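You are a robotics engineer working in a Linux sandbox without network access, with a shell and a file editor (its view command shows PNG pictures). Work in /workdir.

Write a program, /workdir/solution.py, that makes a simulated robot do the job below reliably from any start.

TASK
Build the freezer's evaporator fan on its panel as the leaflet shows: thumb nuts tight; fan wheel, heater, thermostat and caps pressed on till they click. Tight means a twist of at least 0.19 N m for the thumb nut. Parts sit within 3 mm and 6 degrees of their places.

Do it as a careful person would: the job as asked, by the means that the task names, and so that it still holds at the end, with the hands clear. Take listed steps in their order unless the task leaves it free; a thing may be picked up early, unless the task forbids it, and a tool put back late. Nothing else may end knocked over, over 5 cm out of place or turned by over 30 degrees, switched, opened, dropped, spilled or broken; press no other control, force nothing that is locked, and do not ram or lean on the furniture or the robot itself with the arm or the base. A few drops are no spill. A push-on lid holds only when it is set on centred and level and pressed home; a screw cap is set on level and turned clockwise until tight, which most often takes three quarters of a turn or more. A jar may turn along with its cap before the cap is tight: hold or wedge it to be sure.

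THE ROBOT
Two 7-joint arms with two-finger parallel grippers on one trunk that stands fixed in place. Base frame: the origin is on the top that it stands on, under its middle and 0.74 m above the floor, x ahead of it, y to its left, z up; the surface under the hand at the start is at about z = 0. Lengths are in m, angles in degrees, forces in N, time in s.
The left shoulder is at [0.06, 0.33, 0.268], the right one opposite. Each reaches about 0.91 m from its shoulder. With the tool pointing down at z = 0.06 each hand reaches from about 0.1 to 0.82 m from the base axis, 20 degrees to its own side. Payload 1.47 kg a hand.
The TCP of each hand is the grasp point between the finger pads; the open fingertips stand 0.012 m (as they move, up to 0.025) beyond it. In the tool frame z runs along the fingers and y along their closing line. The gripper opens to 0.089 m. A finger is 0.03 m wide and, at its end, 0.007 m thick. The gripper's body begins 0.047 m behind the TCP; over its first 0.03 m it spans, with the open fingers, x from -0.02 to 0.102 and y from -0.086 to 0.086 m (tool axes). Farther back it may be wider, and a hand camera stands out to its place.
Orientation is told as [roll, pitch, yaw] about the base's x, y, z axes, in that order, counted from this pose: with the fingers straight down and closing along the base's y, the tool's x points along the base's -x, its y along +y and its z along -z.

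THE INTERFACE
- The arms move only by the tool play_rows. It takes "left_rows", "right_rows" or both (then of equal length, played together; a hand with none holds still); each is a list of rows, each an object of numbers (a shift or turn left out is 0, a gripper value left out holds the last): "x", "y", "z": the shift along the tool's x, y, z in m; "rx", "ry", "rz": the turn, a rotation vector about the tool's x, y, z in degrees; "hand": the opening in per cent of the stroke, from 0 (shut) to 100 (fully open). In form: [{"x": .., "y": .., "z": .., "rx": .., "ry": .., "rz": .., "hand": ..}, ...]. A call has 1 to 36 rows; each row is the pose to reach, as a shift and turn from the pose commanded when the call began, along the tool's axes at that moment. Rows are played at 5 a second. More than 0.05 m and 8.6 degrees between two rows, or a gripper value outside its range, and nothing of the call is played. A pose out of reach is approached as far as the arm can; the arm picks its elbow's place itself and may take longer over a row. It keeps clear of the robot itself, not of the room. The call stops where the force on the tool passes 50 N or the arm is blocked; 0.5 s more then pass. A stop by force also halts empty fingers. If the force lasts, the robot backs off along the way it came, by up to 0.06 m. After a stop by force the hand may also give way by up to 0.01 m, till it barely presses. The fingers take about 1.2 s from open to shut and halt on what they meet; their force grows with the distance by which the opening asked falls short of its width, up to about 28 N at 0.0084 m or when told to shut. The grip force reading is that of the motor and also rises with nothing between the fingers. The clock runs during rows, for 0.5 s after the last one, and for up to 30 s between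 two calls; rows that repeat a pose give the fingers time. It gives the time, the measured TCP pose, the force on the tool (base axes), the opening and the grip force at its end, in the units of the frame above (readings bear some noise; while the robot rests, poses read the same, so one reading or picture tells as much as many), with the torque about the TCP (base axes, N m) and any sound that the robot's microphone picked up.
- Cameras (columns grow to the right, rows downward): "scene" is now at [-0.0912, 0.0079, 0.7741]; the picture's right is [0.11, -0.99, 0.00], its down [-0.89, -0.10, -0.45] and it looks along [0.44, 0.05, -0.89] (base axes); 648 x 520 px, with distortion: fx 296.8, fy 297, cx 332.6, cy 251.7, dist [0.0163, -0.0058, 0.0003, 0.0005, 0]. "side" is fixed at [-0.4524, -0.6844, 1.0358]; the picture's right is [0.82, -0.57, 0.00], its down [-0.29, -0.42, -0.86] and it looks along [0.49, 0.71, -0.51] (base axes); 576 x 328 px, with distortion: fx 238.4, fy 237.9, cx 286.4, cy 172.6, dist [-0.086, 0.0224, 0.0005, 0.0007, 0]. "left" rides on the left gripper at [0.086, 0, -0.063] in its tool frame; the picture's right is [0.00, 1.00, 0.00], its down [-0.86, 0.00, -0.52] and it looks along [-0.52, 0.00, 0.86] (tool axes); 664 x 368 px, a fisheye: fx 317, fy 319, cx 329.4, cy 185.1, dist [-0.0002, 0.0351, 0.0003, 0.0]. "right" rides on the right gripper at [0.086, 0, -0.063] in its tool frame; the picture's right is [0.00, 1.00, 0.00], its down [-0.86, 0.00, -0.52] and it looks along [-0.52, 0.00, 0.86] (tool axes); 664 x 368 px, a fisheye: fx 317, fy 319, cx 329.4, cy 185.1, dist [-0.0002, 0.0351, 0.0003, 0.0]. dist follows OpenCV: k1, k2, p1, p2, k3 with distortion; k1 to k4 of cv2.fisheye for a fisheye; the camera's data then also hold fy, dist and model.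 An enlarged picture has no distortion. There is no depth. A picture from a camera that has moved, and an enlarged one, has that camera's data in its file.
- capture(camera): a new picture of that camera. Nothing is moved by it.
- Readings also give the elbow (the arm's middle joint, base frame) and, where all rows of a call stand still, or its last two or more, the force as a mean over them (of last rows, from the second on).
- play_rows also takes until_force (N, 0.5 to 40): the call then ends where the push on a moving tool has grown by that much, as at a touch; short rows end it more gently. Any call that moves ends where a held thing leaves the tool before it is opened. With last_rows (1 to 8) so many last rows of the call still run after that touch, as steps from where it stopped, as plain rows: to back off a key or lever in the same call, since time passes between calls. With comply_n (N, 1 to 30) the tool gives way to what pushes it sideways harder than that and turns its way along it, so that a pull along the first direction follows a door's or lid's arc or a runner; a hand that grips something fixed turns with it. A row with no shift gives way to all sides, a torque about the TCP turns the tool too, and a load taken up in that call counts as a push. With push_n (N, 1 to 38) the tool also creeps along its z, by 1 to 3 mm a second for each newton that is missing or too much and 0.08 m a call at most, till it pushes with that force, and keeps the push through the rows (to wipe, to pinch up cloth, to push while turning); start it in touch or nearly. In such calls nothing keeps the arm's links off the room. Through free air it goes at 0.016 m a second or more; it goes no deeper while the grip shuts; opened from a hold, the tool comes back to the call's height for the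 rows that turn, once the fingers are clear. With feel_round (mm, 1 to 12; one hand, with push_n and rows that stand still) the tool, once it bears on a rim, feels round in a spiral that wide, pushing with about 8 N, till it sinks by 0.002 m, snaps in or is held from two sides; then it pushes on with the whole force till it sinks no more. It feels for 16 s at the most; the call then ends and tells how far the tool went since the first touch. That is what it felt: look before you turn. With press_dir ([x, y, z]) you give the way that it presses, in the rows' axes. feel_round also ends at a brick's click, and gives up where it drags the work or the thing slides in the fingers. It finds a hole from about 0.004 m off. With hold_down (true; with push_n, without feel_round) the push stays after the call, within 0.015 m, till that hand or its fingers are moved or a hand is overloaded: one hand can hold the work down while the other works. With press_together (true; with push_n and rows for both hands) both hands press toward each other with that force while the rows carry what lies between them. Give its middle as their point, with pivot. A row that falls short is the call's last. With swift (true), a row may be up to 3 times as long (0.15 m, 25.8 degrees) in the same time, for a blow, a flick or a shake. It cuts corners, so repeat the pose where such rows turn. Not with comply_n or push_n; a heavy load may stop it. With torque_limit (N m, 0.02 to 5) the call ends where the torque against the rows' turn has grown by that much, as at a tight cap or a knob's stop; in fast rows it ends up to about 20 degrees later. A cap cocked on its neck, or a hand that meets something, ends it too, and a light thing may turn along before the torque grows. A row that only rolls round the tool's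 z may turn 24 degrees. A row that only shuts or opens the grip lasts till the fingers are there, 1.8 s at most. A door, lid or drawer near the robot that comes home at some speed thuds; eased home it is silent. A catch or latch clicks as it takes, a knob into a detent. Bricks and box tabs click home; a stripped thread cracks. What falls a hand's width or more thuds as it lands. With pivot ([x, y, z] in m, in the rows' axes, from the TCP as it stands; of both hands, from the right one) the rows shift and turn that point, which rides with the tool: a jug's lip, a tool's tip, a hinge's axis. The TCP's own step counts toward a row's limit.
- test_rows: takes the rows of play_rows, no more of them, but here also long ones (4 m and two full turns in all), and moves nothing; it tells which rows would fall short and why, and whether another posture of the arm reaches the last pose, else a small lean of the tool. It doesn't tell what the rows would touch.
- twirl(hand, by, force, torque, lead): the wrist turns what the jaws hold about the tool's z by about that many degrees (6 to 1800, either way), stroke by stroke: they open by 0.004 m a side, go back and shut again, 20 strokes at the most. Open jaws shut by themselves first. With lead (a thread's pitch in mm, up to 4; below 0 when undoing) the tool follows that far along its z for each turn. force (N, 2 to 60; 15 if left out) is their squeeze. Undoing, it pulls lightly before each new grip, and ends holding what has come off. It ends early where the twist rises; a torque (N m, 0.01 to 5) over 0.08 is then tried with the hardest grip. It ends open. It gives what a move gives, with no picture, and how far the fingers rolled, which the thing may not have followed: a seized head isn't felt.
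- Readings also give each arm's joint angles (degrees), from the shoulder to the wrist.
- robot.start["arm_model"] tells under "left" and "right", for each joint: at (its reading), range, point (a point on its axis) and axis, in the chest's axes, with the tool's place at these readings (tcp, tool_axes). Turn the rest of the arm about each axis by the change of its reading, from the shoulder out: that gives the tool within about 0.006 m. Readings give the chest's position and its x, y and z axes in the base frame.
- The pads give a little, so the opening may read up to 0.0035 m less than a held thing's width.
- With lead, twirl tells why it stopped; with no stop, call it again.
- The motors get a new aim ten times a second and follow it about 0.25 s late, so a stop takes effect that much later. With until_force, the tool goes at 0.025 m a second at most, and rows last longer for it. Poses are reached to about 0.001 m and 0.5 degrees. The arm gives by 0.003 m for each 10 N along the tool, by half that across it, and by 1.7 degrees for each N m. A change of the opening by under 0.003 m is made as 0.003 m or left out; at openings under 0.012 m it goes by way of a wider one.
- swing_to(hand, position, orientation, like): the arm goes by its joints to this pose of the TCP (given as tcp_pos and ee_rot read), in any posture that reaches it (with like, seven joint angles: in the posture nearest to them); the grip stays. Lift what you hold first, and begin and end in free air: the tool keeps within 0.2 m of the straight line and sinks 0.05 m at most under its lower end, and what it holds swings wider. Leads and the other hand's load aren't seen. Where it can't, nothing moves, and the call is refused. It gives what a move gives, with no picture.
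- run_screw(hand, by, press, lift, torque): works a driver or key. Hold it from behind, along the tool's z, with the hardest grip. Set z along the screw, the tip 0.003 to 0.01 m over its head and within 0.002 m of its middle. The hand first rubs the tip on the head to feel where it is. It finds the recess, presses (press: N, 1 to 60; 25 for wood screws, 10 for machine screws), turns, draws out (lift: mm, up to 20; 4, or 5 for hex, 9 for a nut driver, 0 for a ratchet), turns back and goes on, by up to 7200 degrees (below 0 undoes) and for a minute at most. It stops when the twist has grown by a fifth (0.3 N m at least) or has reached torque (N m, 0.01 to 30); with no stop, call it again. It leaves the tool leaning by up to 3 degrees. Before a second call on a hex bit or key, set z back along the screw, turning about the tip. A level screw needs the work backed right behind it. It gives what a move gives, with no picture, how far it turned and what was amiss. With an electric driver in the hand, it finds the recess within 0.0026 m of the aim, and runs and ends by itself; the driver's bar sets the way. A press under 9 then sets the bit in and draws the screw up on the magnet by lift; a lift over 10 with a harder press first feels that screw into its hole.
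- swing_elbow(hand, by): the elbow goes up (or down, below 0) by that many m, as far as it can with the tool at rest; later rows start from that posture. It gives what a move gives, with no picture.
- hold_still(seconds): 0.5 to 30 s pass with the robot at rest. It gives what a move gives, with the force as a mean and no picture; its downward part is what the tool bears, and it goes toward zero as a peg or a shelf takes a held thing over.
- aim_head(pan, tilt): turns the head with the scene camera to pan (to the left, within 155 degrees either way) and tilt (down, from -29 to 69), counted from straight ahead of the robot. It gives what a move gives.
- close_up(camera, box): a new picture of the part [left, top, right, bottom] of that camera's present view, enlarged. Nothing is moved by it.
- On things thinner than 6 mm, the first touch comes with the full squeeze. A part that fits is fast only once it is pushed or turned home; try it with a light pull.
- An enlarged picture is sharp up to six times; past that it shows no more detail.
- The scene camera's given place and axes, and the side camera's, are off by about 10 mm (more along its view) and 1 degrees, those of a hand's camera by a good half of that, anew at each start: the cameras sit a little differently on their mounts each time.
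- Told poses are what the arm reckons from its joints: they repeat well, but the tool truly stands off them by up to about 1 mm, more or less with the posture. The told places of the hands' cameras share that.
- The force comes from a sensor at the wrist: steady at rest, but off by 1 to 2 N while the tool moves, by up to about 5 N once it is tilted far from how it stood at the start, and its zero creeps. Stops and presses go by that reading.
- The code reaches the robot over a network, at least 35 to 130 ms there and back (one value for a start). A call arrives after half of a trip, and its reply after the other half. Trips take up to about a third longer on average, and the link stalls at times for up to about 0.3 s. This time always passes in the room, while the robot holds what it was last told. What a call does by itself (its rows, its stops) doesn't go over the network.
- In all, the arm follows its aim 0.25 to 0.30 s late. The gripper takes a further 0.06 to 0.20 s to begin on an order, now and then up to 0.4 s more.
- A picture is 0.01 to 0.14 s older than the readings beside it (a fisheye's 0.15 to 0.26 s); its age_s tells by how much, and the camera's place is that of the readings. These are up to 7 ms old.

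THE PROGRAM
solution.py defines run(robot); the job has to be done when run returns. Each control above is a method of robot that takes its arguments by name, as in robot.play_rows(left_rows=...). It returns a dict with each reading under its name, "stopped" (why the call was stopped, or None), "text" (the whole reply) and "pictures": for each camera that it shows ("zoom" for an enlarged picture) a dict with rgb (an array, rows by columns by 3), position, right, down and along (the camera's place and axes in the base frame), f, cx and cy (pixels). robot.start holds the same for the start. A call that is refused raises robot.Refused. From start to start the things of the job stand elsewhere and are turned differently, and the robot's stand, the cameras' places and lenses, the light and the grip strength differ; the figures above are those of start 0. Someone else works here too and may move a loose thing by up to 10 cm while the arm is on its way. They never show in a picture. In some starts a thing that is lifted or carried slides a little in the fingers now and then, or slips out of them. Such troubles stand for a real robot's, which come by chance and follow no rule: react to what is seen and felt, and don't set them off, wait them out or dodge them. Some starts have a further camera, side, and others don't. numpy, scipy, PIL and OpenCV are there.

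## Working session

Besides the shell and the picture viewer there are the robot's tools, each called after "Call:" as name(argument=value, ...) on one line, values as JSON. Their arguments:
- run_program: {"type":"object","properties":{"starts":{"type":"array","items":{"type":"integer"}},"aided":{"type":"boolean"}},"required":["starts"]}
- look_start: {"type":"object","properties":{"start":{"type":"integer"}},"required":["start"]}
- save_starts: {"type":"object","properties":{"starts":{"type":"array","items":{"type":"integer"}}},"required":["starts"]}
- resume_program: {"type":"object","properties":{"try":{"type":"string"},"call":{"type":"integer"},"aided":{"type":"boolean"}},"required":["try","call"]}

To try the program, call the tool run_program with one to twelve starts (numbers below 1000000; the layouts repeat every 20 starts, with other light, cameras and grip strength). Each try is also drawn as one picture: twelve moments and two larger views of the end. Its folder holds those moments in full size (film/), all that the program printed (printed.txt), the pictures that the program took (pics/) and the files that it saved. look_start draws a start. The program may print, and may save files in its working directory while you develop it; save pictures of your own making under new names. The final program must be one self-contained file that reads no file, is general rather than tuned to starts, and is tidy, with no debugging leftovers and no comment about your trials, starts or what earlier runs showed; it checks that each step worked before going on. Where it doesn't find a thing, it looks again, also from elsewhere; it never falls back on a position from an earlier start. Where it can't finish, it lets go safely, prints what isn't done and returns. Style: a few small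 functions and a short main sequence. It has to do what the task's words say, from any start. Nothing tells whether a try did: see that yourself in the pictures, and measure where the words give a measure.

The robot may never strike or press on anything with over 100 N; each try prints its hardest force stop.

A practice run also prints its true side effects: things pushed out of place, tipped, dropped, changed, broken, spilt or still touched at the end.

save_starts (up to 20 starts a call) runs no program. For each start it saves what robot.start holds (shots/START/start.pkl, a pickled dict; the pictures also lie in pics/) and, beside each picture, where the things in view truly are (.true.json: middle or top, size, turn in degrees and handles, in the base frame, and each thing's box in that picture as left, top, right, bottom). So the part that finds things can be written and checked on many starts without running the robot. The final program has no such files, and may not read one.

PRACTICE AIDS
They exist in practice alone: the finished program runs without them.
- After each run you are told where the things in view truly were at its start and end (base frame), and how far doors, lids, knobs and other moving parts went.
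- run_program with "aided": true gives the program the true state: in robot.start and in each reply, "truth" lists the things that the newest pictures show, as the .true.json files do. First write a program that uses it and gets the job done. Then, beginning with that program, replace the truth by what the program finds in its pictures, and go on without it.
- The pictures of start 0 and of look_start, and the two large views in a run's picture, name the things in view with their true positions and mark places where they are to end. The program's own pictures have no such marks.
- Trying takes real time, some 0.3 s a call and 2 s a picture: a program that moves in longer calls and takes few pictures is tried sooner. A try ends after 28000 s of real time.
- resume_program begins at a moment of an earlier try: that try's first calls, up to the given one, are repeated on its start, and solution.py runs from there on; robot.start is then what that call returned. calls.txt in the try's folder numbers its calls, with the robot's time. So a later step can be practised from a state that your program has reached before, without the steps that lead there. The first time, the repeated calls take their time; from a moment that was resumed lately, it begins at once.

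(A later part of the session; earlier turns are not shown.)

```bash
cd /workdir; cat src/[a-z]_*.py > solution.py; cp solution.py dev/final_v14c.py; cat src/e_bench.py src/f_work.py src/g_main.py | head -c 29000
```

```text
# ---------------------------------------------------------------- finding things

TRAY, RIM = 4, 14   # the heights of the trays' floors and rims
TILES = np.array([(x, y) for x in range(10, 700, 90) for y in range(-540, 700, 90)])
LOOKOUTS = [(330, 330, 90), (330, -230, 270), (330, 460, 90), (330, -110, 270), (330, 200, 90), (330, -360, 270),
            (420, 330, 180), (420, -260, 180), (300, 420, 270), (300, -330, 90), (330, 60, 90), (330, 60, 270),
            (250, 60, 180), (450, 430, 20), (450, -380, 340), (250, 520, 180), (250, -480, 180)]
ROBOT = Shape(bulk=[(60, 330, 62, 0, 350), (60, -330, 62, 0, 350), (0, 0, 55, 0, 80), (0, 0, 84, 80, 108), (0, 0, 35, 108, 800)])
ROOM = Shape(bulk=[(WALL, 2000, -2000, 2000, -50, 2000), (-2000, 2000, FREEZER, 2000, -50, 2000)])
LEAFLET = Shape(bulk=[(0, 200, -230, 230, -50, 450)])


@dataclass(eq=False)
class Thing:
    part: Part
    pose: np.ndarray
    urgent: bool = False   # it sits askew on its seat
    phantom: bool = False   # a closer look did not show it, or could not be had
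    refusals: int = 0   # how often a hand has found no way to it
    heading: tuple = (0, 0, 0)   # the tool's x axis when the hand came for it


class Bench:
    """What is known of the work."""

    def __init__(self):
        self.panel, self.done = None, []   # the panel's pose and the steps that are done
        self.loose, self.taken = [], []   # things that wait, and things as they lay before they were taken
        self.failed = []   # things as they were thought to lie when a go with them failed
        self.upset = set()   # the names of the parts that may have fallen
        self.trays = {}   # for each side: half the tray's length and width, and its pose
        self.bumps = []   # solids that stand for what has blocked the fingers

    def mounted(self):
        return [(step.part.shape, self.panel @ step.seat) for step in self.done]

    def solids(self, but=None):
        loose = [(thing.part.shape, thing.pose) for thing in self.loose if thing is not but]
        return [(PANEL, self.panel)] + self.mounted() + loose

    def known(self, part):
        return [thing for thing in self.loose if thing.part.name == part.name]

    def holders(self):
        return [(HOLDERS[thing.part], thing.pose) for thing in self.taken if thing.part in HOLDERS]

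    def scenery(self):
        """The robot, the room, and the leaflet, which leans back behind the panel and the trays."""
        corners = moved(self.panel, [(x, y, 0) for x in PLATE[:2] for y in PLATE[2:4]])
        rims = [moved(T, (a * i, b * j, 0))[0] for a, b, T in self.trays.values() for i in SIDES for j in SIDES]
        foot = max(corners[:, 0].max() + 15, min(max(rims, default=0), 500))
        return [(ROBOT, np.eye(4)), (ROOM, np.eye(4)), (LEAFLET, pose((foot, corners[:, 1].mean(), 0), (0, 15, 0)))]

    def failures(self, thing):
        return [other for other in self.failed if other.part.name == thing.part.name and apart(other.pose, thing.pose) < thing.part.size]

    def in_tray(self, T):
        return any((np.abs(inverse(tray) @ T)[:2, 3] < (a, b)).all() for a, b, tray in self.trays.values())

    def floor(self, T):
        """The height of the table, the tray or the plate under a pose."""
        x, y = (inverse(self.panel) @ T)[:2, 3]
        return PLATE[5] if PLATE[0] < x < PLATE[1] and PLATE[2] < y < PLATE[3] else TRAY * self.in_tray(T)

    def may_lean(self, part):
        """Whether such a part may have come to rest on something else."""
        return part.size > 20 and part.name in self.upset

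    def has_room(self, thing):
        """Whether a thing can be where it seems to be. A large part that fell may lie in among the others."""
        points = thing.part.shape.edges(ABOVE, 4)[0]
        points = moved(thing.pose, np.vstack([points] + [points * (0.5, 0.5, 0) + (0, 0, z) for z in (2, 4, 8)]))
        solids, depth = (self.solids() + self.holders(), 3) if thing.part.tilt else (self.solids(), 1.2)
        solids += [] if self.in_tray(thing.pose) else self.scenery()
        return thing.part.large and thing.part.name in self.upset or distances(points, solids).min() > -depth

    def missing(self):
        """The kinds of parts of which fewer are known than are still needed."""
        needed = [step.part for step in STEPS[len(self.done):]]
        return [part for part in dict.fromkeys(needed) if len(self.known(part)) < needed.count(part)]


def level(T):
    return upright(*T[:2, 3], 0, yaw_of(T))


def fit_panel(view, bench, start, rough, others=(), least=80):
    """The panel's pose in a picture, or None if it isn't near start."""
    def others_at(T):
        return [(step.part.shape, T @ step.seat) for step in bench.done] + list(others)

    if rough:
        start = fit([view], PANEL, level(start), (8, 8, rough, 0.5, 0.5, 3), 6, others_at(start)).pose
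    found = fit([view], PANEL_DETAILS, start, (1.5, 1.5, 1, 0.25, 0.25, 0.5), 1.5, others_at(start), raised(start, 80))
    return found.pose if found.share > 0.45 and found.count > least else None


def search_panel(view, bench, middle, radius, others=()):
    mounted = [(step.part.shape, step.seat) for step in bench.done]
    for _, start in search(view, PANEL, np.eye(4), middle, radius, range(0, 360, 3), 4, mounted):
        found = fit_panel(view, bench, start, 4, others)
        if found is not None:
            return found


def hover(hand, x, y, z=CARRY, prefer=180):
    """Brings the hand over a place, with its camera turned about the way that is preferred."""
    yaws = sorted(range(0, 360, 15), key=lambda yaw: abs(wrapped(yaw - prefer)))
    return any(hand.swing(upright(x, y, z, yaw) @ DOWN) for yaw in yaws)


def find_panel(hand, bench):
    for x, y, yaw in ((310, 70, 90), (310, 70, 270), (310, 170, 180), (310, -30, 180), (400, 70, 90), (240, 70, 270)):
        if hover(hand, x, y, 320, yaw):
            found = search_panel(hand.look(), bench, (x, y), 220)
            if found is not None:
                bench.panel = found
                return
    raise Trouble("the panel was not found")


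def solve_mount(seen, panel):
    """The camera's mount and the panel's pose that best explain pairs of a tool pose and the panel's pose to the camera."""
    def solution(v):
        return pose(v[:3], v[3:6]) @ MOUNT, level(panel) @ pose((*v[6:8], 0), v[8:])

    def errors(v):
        mount, place = solution(v)
        wrong = [as_vector(inverse(place @ upright(z=80)) @ tool @ mount @ T @ upright(z=80)) for tool, T in seen]
        return np.r_[(np.array(wrong) / (0.2, 0.2, 0.3, 0.08, 0.08, 0.08)).ravel(), v[:6] / (5, 5, 5, 0.6, 0.6, 0.6)]

    return solution(least_squares(errors, np.zeros(11), loss="soft_l1").x)


def calibrate(hand, bench):
    """Finds how the camera sits on the hand, from pictures of the panel while the wrist turns."""
    x, y = bench.panel[:2, 3]
    outward, shots = np.degrees(np.arctan2(y - 330 * hand.side, x - 60)), []
    for turn in (45, 135, 225, 315):
        goal = upright(x, y, CARRY, outward + turn) @ DOWN
        hand.move(goal) if shots else hand.swing(goal)
        shots.append((hand.pose, hand.look()))
    for _ in range(4):
        seen = []
        for tool, view in shots:
            view.camera = tool @ hand.mount
            found = fit_panel(view, bench, bench.panel, 4)
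            found = search_panel(view, bench, (x, y), 130) if found is None else found
            if found is not None:
                seen.append((tool, inverse(view.camera) @ found))
        if len(seen) < 2:
            raise Trouble("the panel could not be measured")
        hand.mount, bench.panel = solve_mount(seen, bench.panel)


def has_colour(view, part, T, known=False):
    """Whether a part's top has its colour. Glare bleaches it: that passes for a thing that is known to be there."""
    def ring(radius, arc):
        a = np.arctan2(*(inverse(T) @ view.camera)[1::-1, 3]) + np.linspace(-arc, arc, 12)
        return view.colour(moved(T, np.c_[radius * np.cos(a), radius * np.sin(a), 0 * a + part.patch[1]])) + 1

    colour = ring(part.patch[0], 1.5 if part.tilt else 2.9)
    if part.tilt and not known:   # a white part is warmer than the greys round it, a black one darker all over
        round_it = ring(part.size + 8, 2.9)
        if part.colour == "white" and colour[0] / colour[2] < 1.04 * round_it[0] / round_it[2]:
            return False
        if part.colour == "dark" and max(ring(radius, 2.9)[1] for radius in (1, 3.5, 6)) > 0.65 * round_it[1]:
            return False
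    tinged = part.colour in ("gold", "orange") and not part.tilt and colour[2] < 0.93 * colour[0]
    return COLOURS[part.colour](*colour) or colour.max() > 240 and (known or tinged)


def share_in_sight(view, part, T, others):
    """How much of a part's outline the picture would show."""
    eye = moved(inverse(T), view.camera[:3, 3])
    points = part.shape.edges(eye, 3)[0]
    return view.shows(moved(T, points[~part.shape.hides(points, eye, -0.2)]), others).mean()


def fit_part(views, part, starts, slack, reach, others, frame=None, give=0.01):
    """The best fit of a part from any of these starts; slack leaves out the turn about its axis."""
    spins, turn = ((0, 10, -10), 13) if part is NUT else ((0,), 170 / part.size if part.period else 0.01)
    found = max((fit(views, part.shape, start @ upright(yaw=spin), (*slack, turn), reach, others, frame, give)
                 for start in starts for spin in spins), key=merit)
    spun = 0 if part.period else yaw_of(inverse(starts[0]) @ found.pose)
    return found._replace(pose=found.pose @ upright(yaw=-spun))


def fit_loose(view, bench, thing, doubt=-0.07):
    """The fit of a loose thing near its pose, or None if the picture doesn't show it there."""
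    part, others = thing.part, bench.solids(but=thing)
    flat = [raised(level(thing.pose), TRAY + part.rest)] * bench.may_lean(part)
    found = fit_part([view], part, [thing.pose] + flat, (3, 3, 1.5, 0.1, 0.1), 3, others)
    for reach in (3, 5, 2) if bench.may_lean(part) else ():
        freer = fit_part([view], part, [found.pose], (6, 6, 8, 8, 8), reach, others)
        found = freer if freer.share > found.share + 0.04 and freer.pose[2, 3] > -2 else found
    if part is GUARD and bench.may_lean(part):
        other_way_up = fit_part([view], part, [found.pose @ OVERTURN], (6, 6, 8, 8, 8), 3, others)
        found = other_way_up if other_way_up.share > found.share + 0.08 else found
    lowest = moved(found.pose, part.shape.edges(ABOVE, 8)[0])[:, 2].min()
    sunk = lowest < (bench.floor(found.pose) - 3 if part is NUT else -10)   # a nut on its head looks like one that is sunk
    if found.share > part.share + doubt and found.count > 15 and not sunk and has_colour(view, part, found.pose, thing in bench.loose):
        return found


def find_trays(view, bench):
    """Notes where a teal tray is, if the picture shows more of it than is known."""
    r, g, b = cv2.GaussianBlur(view.rgb, (0, 0), 1.2).transpose(2, 0, 1)
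    teal = (np.minimum(g, b) > 1.35 * r + 3) & (b < 1.35 * g) & (g < 1.35 * b)
    teal = cv2.morphologyEx(teal.astype(np.uint8), cv2.MORPH_OPEN, np.ones((5, 5), np.uint8))
    for outline in cv2.findContours(teal, cv2.RETR_EXTERNAL, cv2.CHAIN_APPROX_SIMPLE)[0]:
        (x, y), (length, width), yaw = cv2.minAreaRect(view.on_level(outline[:, 0], RIM)[:, :2].astype(np.float32))
        a, b, _ = bench.trays.get(y > 0, (80, 80, None))
        if 4.2 * a * b < length * width and max(length, width) < 340:
            bench.trays[y > 0] = (length / 2, width / 2, upright(x, y, 0, yaw))


def leaning_by(tilts):
    """Poses that lean by these angles, to all sides."""
    return [pose(turn=(tilt * np.cos(a), tilt * np.sin(a), 0))
            for tilt in tilts for a in np.radians(np.arange(0, 360, 720 / max(tilt, 2)))]


def guesses(view, bench, part, tiles):
    """Rough poses in which a picture may show a part round these places or, after a fall, on the panel."""
    def best(stances, middles, radius, shape=part.shape):
        yaws = np.arange(0, shape is part.shape and part.period or 1, 110 * cell / part.size)
        found = [(score, T) for stance in stances for middle in middles
                 for score, T in search(view, shape, stance, middle, radius, yaws, cell, most=30 if part.tilt else 4)
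                 if score > 0.3 and (not part.tilt or has_colour(view, part, T))]
        return [T for _, T in sorted(found, key=lambda guess: -guess[0])[:12]]

    def grounded(T):
        sight = T[:3, 3] - view.camera[:3, 3]
        return pose(sight * (bench.floor(T) - TRAY) / sight[2]) @ T

    cell, standing, axis = 3 if part.large else 1.5, upright(z=TRAY + part.rest), bench.panel[:2, 3]
    poses = best([standing], tiles, 46)
    if part.name not in bench.upset:
        return poses
    decks = [upright(z=step.seat[2, 3] + step.part.deck) for step in bench.done if step.part.deck]
    poses = [grounded(T) for T in poses] + best(decks[-2:], [axis], 65)[:4]
    if part.tilt:
        poses = [T @ upright(yaw=turn) for T in poses for turn in range(0, part.period or 1, 90)]
    if part is MOTOR and poses:
        poses += best([standing @ lean for lean in leaning_by((12, 24, 36))], [poses[0][:2, 3]], 40)
    if part is GUARD and not any(fit_loose(view, bench, Thing(part, T)) for T in poses[:2]):
        hanging = [raised(lean, z) for z in range(20, 165, 12) for lean in leaning_by((0, 14, 26, 36, 45, 54))]
        under_hand = (view.camera @ inverse(MOUNT))[:2, 3]
        poses += [T @ upright(yaw=turn) for T in best(hanging, [under_hand], 160, HOOPS)[:3] for turn in range(0, 90, 10)]
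    return poses


def sightings(view, bench, part, tiles):
    """Where a picture shows a part round these places: pairs of a score and a thing."""
    for start in guesses(view, bench, part, tiles):
        thing = Thing(part, start)
        doubt = 0.04 * sum(other.phantom for other in bench.failures(thing))
        if start[2, 3] > 30 and not part.large:   # much else looks like it there
            doubt += 0.78 - part.share
        elif part.tilt and not bench.in_tray(start):
            doubt += {"white": 0.1, "dark": 0.05}.get(part.colour, 0) if part.tilt == 90 else 0.15
        covered = part.tilt and not view.shows(moved(start, [(0, 0, part.patch[1])]), bench.solids())[0]
        found = not covered and bench.has_room(thing) and fit_loose(view, bench, thing, doubt)
        if found and share_in_sight(view, part, found.pose, bench.solids()) > 0.6:
            yield merit(found) - doubt * found.count, Thing(part, found.pose)


def candidates(view, bench, name, tiles):
    """The sightings of a kind of part, in any way that it may lie, the best first."""
    stances = [PARTS[name]] + toppled(PARTS[name]) * (name in bench.upset)
    return sorted((pair for stance in stances for pair in sightings(view, bench, stance, tiles)), key=lambda pair: -pair[0])


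def survey(hand, bench):
    """Brings the list of loose parts up to date with what the hand's camera sees."""
    view, middle = hand.look(), hand.pose[:2, 3]
    find_trays(view, bench)
    for thing in list(bench.loose):
        near = np.hypot(*(thing.pose[:2, 3] - middle)) < 150
        if near and share_in_sight(view, thing.part, thing.pose, bench.solids(but=thing)) > 0.6:
            found = fit_loose(view, bench, thing)
            if found:
                thing.pose = found.pose
            else:
                bench.loose.remove(thing)
    pixels = view.project(np.c_[TILES, np.zeros(len(TILES))])[0] / view.rgb.shape[1::-1]
    tiles = TILES[(np.abs(pixels - 0.5) < 0.6).all(1) & (np.hypot(*(TILES - middle).T) < 230)]
    for part in sorted(bench.missing(), key=lambda part: -part.size):
        for _, thing in candidates(view, bench, part.name, tiles):
            if part in bench.missing() and bench.has_room(thing):
                bench.loose.append(thing)


# ---------------------------------------------------------------- choosing a way to hold

PARKED_ARM = Shape(bulk=[(0, 0, 140, 0, 350)])
TIGHT, HOPELESS = 350, 1500   # the crowdings from which a pose is tried only as a last resort, and not at all
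Grip = namedtuple("Grip", "part pose dislike")   # the part as it is held, and the tool's pose in that part's frame


def obstacles(bench, but=None):
    """What a hand must keep off."""
    rims = [(Shape(bulk=[(-a, a, -b, 7 - b, 0, RIM), (-a, a, b - 7, b, 0, RIM), (-a, 7 - a, -b, b, 0, RIM), (a - 7, a, -b, b, 0, RIM)]), T)
            for a, b, T in bench.trays.values()]
    return bench.solids(but) + bench.holders() + bench.scenery() + rims


def nearness(points, solids):
    """A cost that grows as the points come close to things."""
    return 100 * np.exp(-np.maximum(distances(points, solids), -6) / 2).sum()


def is_leaning(T):
    return bool(tilt_of(T) < 140)


def crowding(T, gap, solids):
    return nearness(moved(T, skin(gap, is_leaning(T))), solids)


def way_out(bench, thing):
    """The sideways slide after which a fallen thing is best lifted out from among the others."""
    def cost(slide):
        path = np.vstack([np.linspace((0, 0, 3), slide, 8), np.linspace(slide, slide + (0, 0, 140), 36)])
        return nearness((points + path[:, None]).reshape(-1, 3), bench.solids()) + 2 * np.linalg.norm(slide)

    points = moved(thing.pose, thing.part.shape.edges(ABOVE, 4)[0])
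    return min((moved(upright(yaw=a), (r, 0, 3)) for r in (0, 15, 30, 50) for a in range(0, 360 if r else 1, 45)), key=cost)


def arrive(hand, goals, solids, limit=HOPELESS):
    """Brings the hand over the best of these goals that it can go down to, each a pose, an opening and a dislike; returns which."""
    options, solids = [], solids + [(PARKED_ARM, upright(60, -330 * hand.side))]
    for k, (goal, gap, dislike) in enumerate(goals):
        cost = crowding(goal, gap, solids)
        for flipped in (False, True) if cost < limit else ():
            joints = [postures(hand.side, T, flipped) for T in (goal, hand.overhead(backed(goal, 40)))]
            if all(joints):
                roll, spin = joints[0][0][[4, 6]]
                strain = 12 * (spin / 170) ** 4 + 15 * abs(np.sin(np.radians(roll))) + 20 * (flipped != hand.flipped)
                low_arm = nearness(forearm(hand.side, joints[0][0]), solids) if is_leaning(goal) else 0
                if cost + low_arm < limit:
                    options.append((cost + low_arm + dislike + strain, k, flipped))
    for _, k, flipped in sorted(options)[:30]:
        goal, gap, _ = goals[k]
        entrance, margin = backed(goal, 40), pose(2.5 * unit((60, 330 * hand.side, 0) - goal[:3, 3] * (1, 1, 0)))
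        if crowding(entrance, gap, solids) < limit and hand.swing(hand.overhead(entrance), flipped) and hand.can_move(margin @ goal):
            return k
    raise Setback("the arm can't get there")


def grips(part, leans=None, dislike=0):
    return [Grip(part, upright(part.centre, 0, part.tips + 15 * abs(np.sin(np.radians(lean))), turn) @ pose((shift, 0, 0), (0, lean, 0))
                 @ upright(z=finger_length(part.width)) @ DOWN, dislike + min(2 * abs(lean), 60) + (shift - part.shifts[0]) ** 2 / 2)
            for turn in part.turns for lean in leans or [part.lean] for shift in part.shifts]


def makeshifts(part, dislike):
    """Further grips, straight or by a corner of the fingers, that serve to get a small part out of a tight place."""
    base, ways = PARTS[part.name], [replace(part, turns=(0, 180)) if part.period else part]
    if part.tilt == 90:
        ways.append(replace(part, turns=(90, 270), width=base.patch[1], centre=moved(part.shape.T, (0, 0, base.patch[1] / 2))[0]))
    corners = {lean: np.array([0, 3, -3]) - 15 * np.sign(lean) * np.cos(np.radians(lean)) for lean in (-25, 20, 35, 50, 62)}
    return [grip for way in ways for lean, shifts in {0: base.shifts, **corners}.items()
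            for grip in grips(replace(way, lean=lean, shifts=shifts, tips=max(way.tips, 2)), None, dislike)]


def eye_grips(T):
    """The grips by an eye for a guard that has fallen into the pose T; a raised eye and an upright tool are best."""
    poses = [upright(x, y, 2, np.degrees(np.arctan2(y, x))) @ pose(turn=(0, -pitch, 0)) @ upright(z=-17)
             for x, y in PILLARS for pitch in range(0, 181, 15)]
    return [Grip(BY_AN_EYE, G, 300 + 2 * (180 - tilt_of(T @ G)) - (T @ G)[2, 3]) for G in poses if tilt_of(T @ G) > 130]


def easiest(bench, thing):
    """How hard it is to take a thing in the usual way, and the tool's best pose for that."""
    solids, gap = obstacles(bench, thing), thing.part.width + OPENING
    options = [(crowding(thing.pose @ T, gap, solids) + dislike, thing.pose @ T) for _, T, dislike in grips(thing.part)]
    return min(options, key=lambda option: option[0])


# ---------------------------------------------------------------- the part in the hand

def look_at(hand, part, T, margin, aside=0):
    middle = moved(T, (0, 0, part.patch[1] / 2)) + aside * hand.pose[:3, 1]
    return hand.look(middle, 2 * (max(part.size, part.patch[1] / 2) + margin))


def fit_held(hand, bench, margin, slides):
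    """The held part's fit, in the tool frame, begun from where these slides between the fingertips would have left it."""
    part, tips = hand.part, upright(z=finger_length(hand.part.width) - 5)
    views = [look_at(hand, part, hand.pose @ hand.held, margin, aside) for aside in ((-50, 50) if part.size > 80 else (0,))]
    starts = [hand.pose @ tips @ slide @ inverse(tips) @ hand.held for slide in slides]
    reach, give = (2, 12) if part.rubber else (1.5, 0.01)
    found = fit_part(views, part, starts, (2, 0.7, 2, 0.5, 2), reach, bench.solids(), hand.pose @ tips, give)
    return found._replace(pose=inverse(hand.pose) @ found.pose)


def gauge_held(hand, bench):
    """Measures a part that has just been gripped, which may have rolled it; tells whether it was recognised."""
    rolls = [upright(x) for x in ((0,) if hand.part.large else (0, -2.5, 2.5, -5, 5))]
    hand.gauged = fit_held(hand, bench, 10, rolls)
    hand.held = hand.gauged.pose
    return hand.gauged.share > 0.4


def measure_held(hand, bench):
    """Measures how the part sits between the fingers, unless too much of it is hidden."""
    found = fit_held(hand, bench, 8, [upright(yaw=twist) for twist in ((0, 2, -2, 4, -4) if hand.part is GUARD else (0,))])
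    if found.count < 0.4 * hand.gauged.count:
        return
    if found.share < 0.8 * hand.gauged.share:
        slides = [pose((x, 0, z), (0, turn, 0)) for x in range(-6, 7, 3) for z in range(-9, 10, 3) for turn in (-10, 0, 10)]
        wider = fit_held(hand, bench, 18, slides)
        found = wider if wider.share > found.share + 0.08 else found
    recognised = found.share > 0.55 * hand.gauged.share
    if recognised:
        hand.held = found.pose
    if not recognised or tilt_of(hand.held) < 155:
        hand.open(0)   # shows whether it is still there
        hand.grip(hand.part)
        raise Setback("the part has shifted too far in the fingers")


def choose_grip(hand, bench, thing):
    """Brings the hand over a loose thing, turned for the best grip; returns that grip."""
    def goal(grip):
        T, gap = thing.pose @ grip.pose, grip.part.width + OPENING
        tried = 10 * sum(T[:3, 0] @ other.heading > 0.8 for other in failures)
        return T, gap, grip.dislike + tried + sum(min(crowding(T, gap, [bump]), 80) for bump in bench.bumps)

    part, failures = thing.part, bench.failures(thing)
    options = grips(part, (0, -12) if hand.reach(thing.pose) < 150 and part is not NUT and not part.lean else None)
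    if part.name in bench.upset and not part.large and not thing.urgent:
        options += makeshifts(part, 110 - 40 * min(len(failures), 2))
    if part is GUARD and bench.may_lean(part):
        options = options * bool(tilt_of(thing.pose) < 90) + eye_grips(thing.pose)
    try:
        return options[arrive(hand, [goal(grip) for grip in options], obstacles(bench, thing), TIGHT if thing.refusals < 2 else HOPELESS)]
    except Setback:
        thing.refusals += 1
        thing.phantom = thing.refusals > 3
        if thing.phantom:
            bench.loose.remove(thing)
        raise


def approach(hand, bench, thing, grip):
    """Brings the open fingers just over a loose thing and measures it."""
    part, gap, upset = thing.part, grip.part.width + OPENING, thing.part.name in bench.upset
    planned, top = crowding(thing.pose @ grip.pose, gap, obstacles(bench, thing)), thing.pose[:3, 2]
    survey(hand, bench)
    thing.phantom, thing.heading, goal = thing not in bench.loose, hand.pose[:3, 0], thing.pose @ grip.pose
    if thing.phantom or thing.pose[:3, 2] @ top < 0 or crowding(goal, gap, obstacles(bench, thing)) > 2 * planned + 20:
        raise Setback("things no longer lie as they did")
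    hand.open(gap)
    hand.move(backed(goal, 40), **({"until_force": 8} if planned > 100 or upset else {}))
    view = look_at(hand, part, thing.pose, 15)
    found = fit_loose(view, bench, thing)
    bench.loose.remove(thing)
    rivals = candidates(view, bench, part.name, [thing.pose[:2, 3]]) if upset and not part.large else []
    if found and found.pose[:3, 2] @ top < 0:   # it lies the other way up
        rivals = [(np.inf, Thing(part, found.pose))]
    if rivals and (not found or rivals[0][0] > 1.1 * merit(found)):
        bench.loose.append(rivals[0][1])
        raise Setback("the part lies otherwise than it seemed")
    if found:
        thing.pose = found.pose
    elif share_in_sight(view, part, thing.pose, bench.solids()) > 0.4:
        thing.phantom = True
        raise Setback("the part is not where it was")


def seize(hand, bench, thing, grip):
    part, goal = grip.part, thing.pose @ grip.pose
    leeway = 8 if part is not thing.part else 3 if part.lean else 2   # for a makeshift, any hold will do
    if hand.move(goal, 5, until_force=6) and apart(hand.pose, goal) > leeway:
        bench.bumps.append((Shape(bulk=gripper(part.width + OPENING)[0:10:5]), hand.pose @ upright(z=10)))
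        bench.loose.append(thing)
        raise Setback("the fingers did not get to the part")
    hand.grip(part)
    hand.part, hand.held, hand.clicked = part, inverse(hand.pose) @ thing.pose, False
    bench.taken, bench.bumps = bench.taken + [thing], []
    if abs(hand.gap - part.width) > 4 or part is PARTS[part.name] and not gauge_held(hand, bench):
        hand.release()
        raise Setback("the fingers missed the part")


def lift_clear(hand, bench, thing, unladen):
    """Lifts a gripped thing out of its place, unless it is caught or takes something else along."""
    part, start = hand.part, hand.aim
    stages = [raised(start, 20) if part is thing.part else backed(start, 40)]
    if part.large and part.name in bench.upset and not bench.in_tray(thing.pose):
        aside = pose(way_out(bench, thing)) @ start
        stages = [aside, hand.overhead(aside)]
    for stage in stages:
        caught = "force" in (hand.move(stage, 4, until_force=9) or "")
        if caught or not part.large and hand.load > unladen + 1.7:
            hand.move(hand.aim if part.large else start, 4, until_force=4)
            hand.release()
            raise Setback("the part is held fast")


def take(hand, bench, thing):
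    """Picks a loose thing up."""
    grip = choose_grip(hand, bench, thing)
    approach(hand, bench, thing, grip)
    entrance, unladen = hand.aim, hand.load
    try:
        seize(hand, bench, thing, grip)
        lift_clear(hand, bench, thing, unladen)
    except Setback:
        hand.move(backed(hand.aim, max(10, entrance[2, 3] - hand.aim[2, 3])), 10)
        raise
    withdraw(hand)


def withdraw(hand):
    for forward in (0, 8, 16):
        if hand.aim[2, 3] < hand.overhead(hand.aim)[2, 3] - 5:
            hand.move(upright(forward) @ hand.overhead(hand.aim))


def let_go(hand):
    hand.release()
    hand.move(backed(hand.aim, 25), 10)


def free_spots(hand, bench):
    """The roomiest places in the tray on this hand's side, each with a dislike."""
    def dislike(spot):
        room = min(a - abs(spot[0]), b - abs(spot[1]), np.hypot(*(outlines[:, :2] - spot).T).min())
        return max(40 - room, 0) ** 2 / 4 + 0.1 * abs(hand.reach(tray @ upright(*spot)) - 330)

    a, b, tray = bench.trays.get(hand.side > 0, (100, 100, level(bench.taken[-1].pose)))
    outlines = np.vstack([moved(inverse(tray) @ T, shape.edges(ABOVE, 5)[0]) for shape, T in bench.solids() + bench.holders()])
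    spots = sorted(((x, y) for x in np.linspace(-a, a, 15) for y in np.linspace(-b, b, 15)), key=dislike)
    return [(tray @ upright(*spot, TRAY), dislike(spot)) for spot in spots[:6]]


def leave(hand, bench, place):
    """Lets go of a part that has been set down at this place, and sees how it lies."""
    let_go(hand)
    withdraw(hand)
    hover(hand, *place[:2, 3])
    survey(hand, bench)


def turn_over(hand, bench, origin):
    """Lays a guard that hangs by an eye in its tray, the right way up: the tool leans till the far eye trails, and goes down in an arc."""
    middle = raised(ben
```

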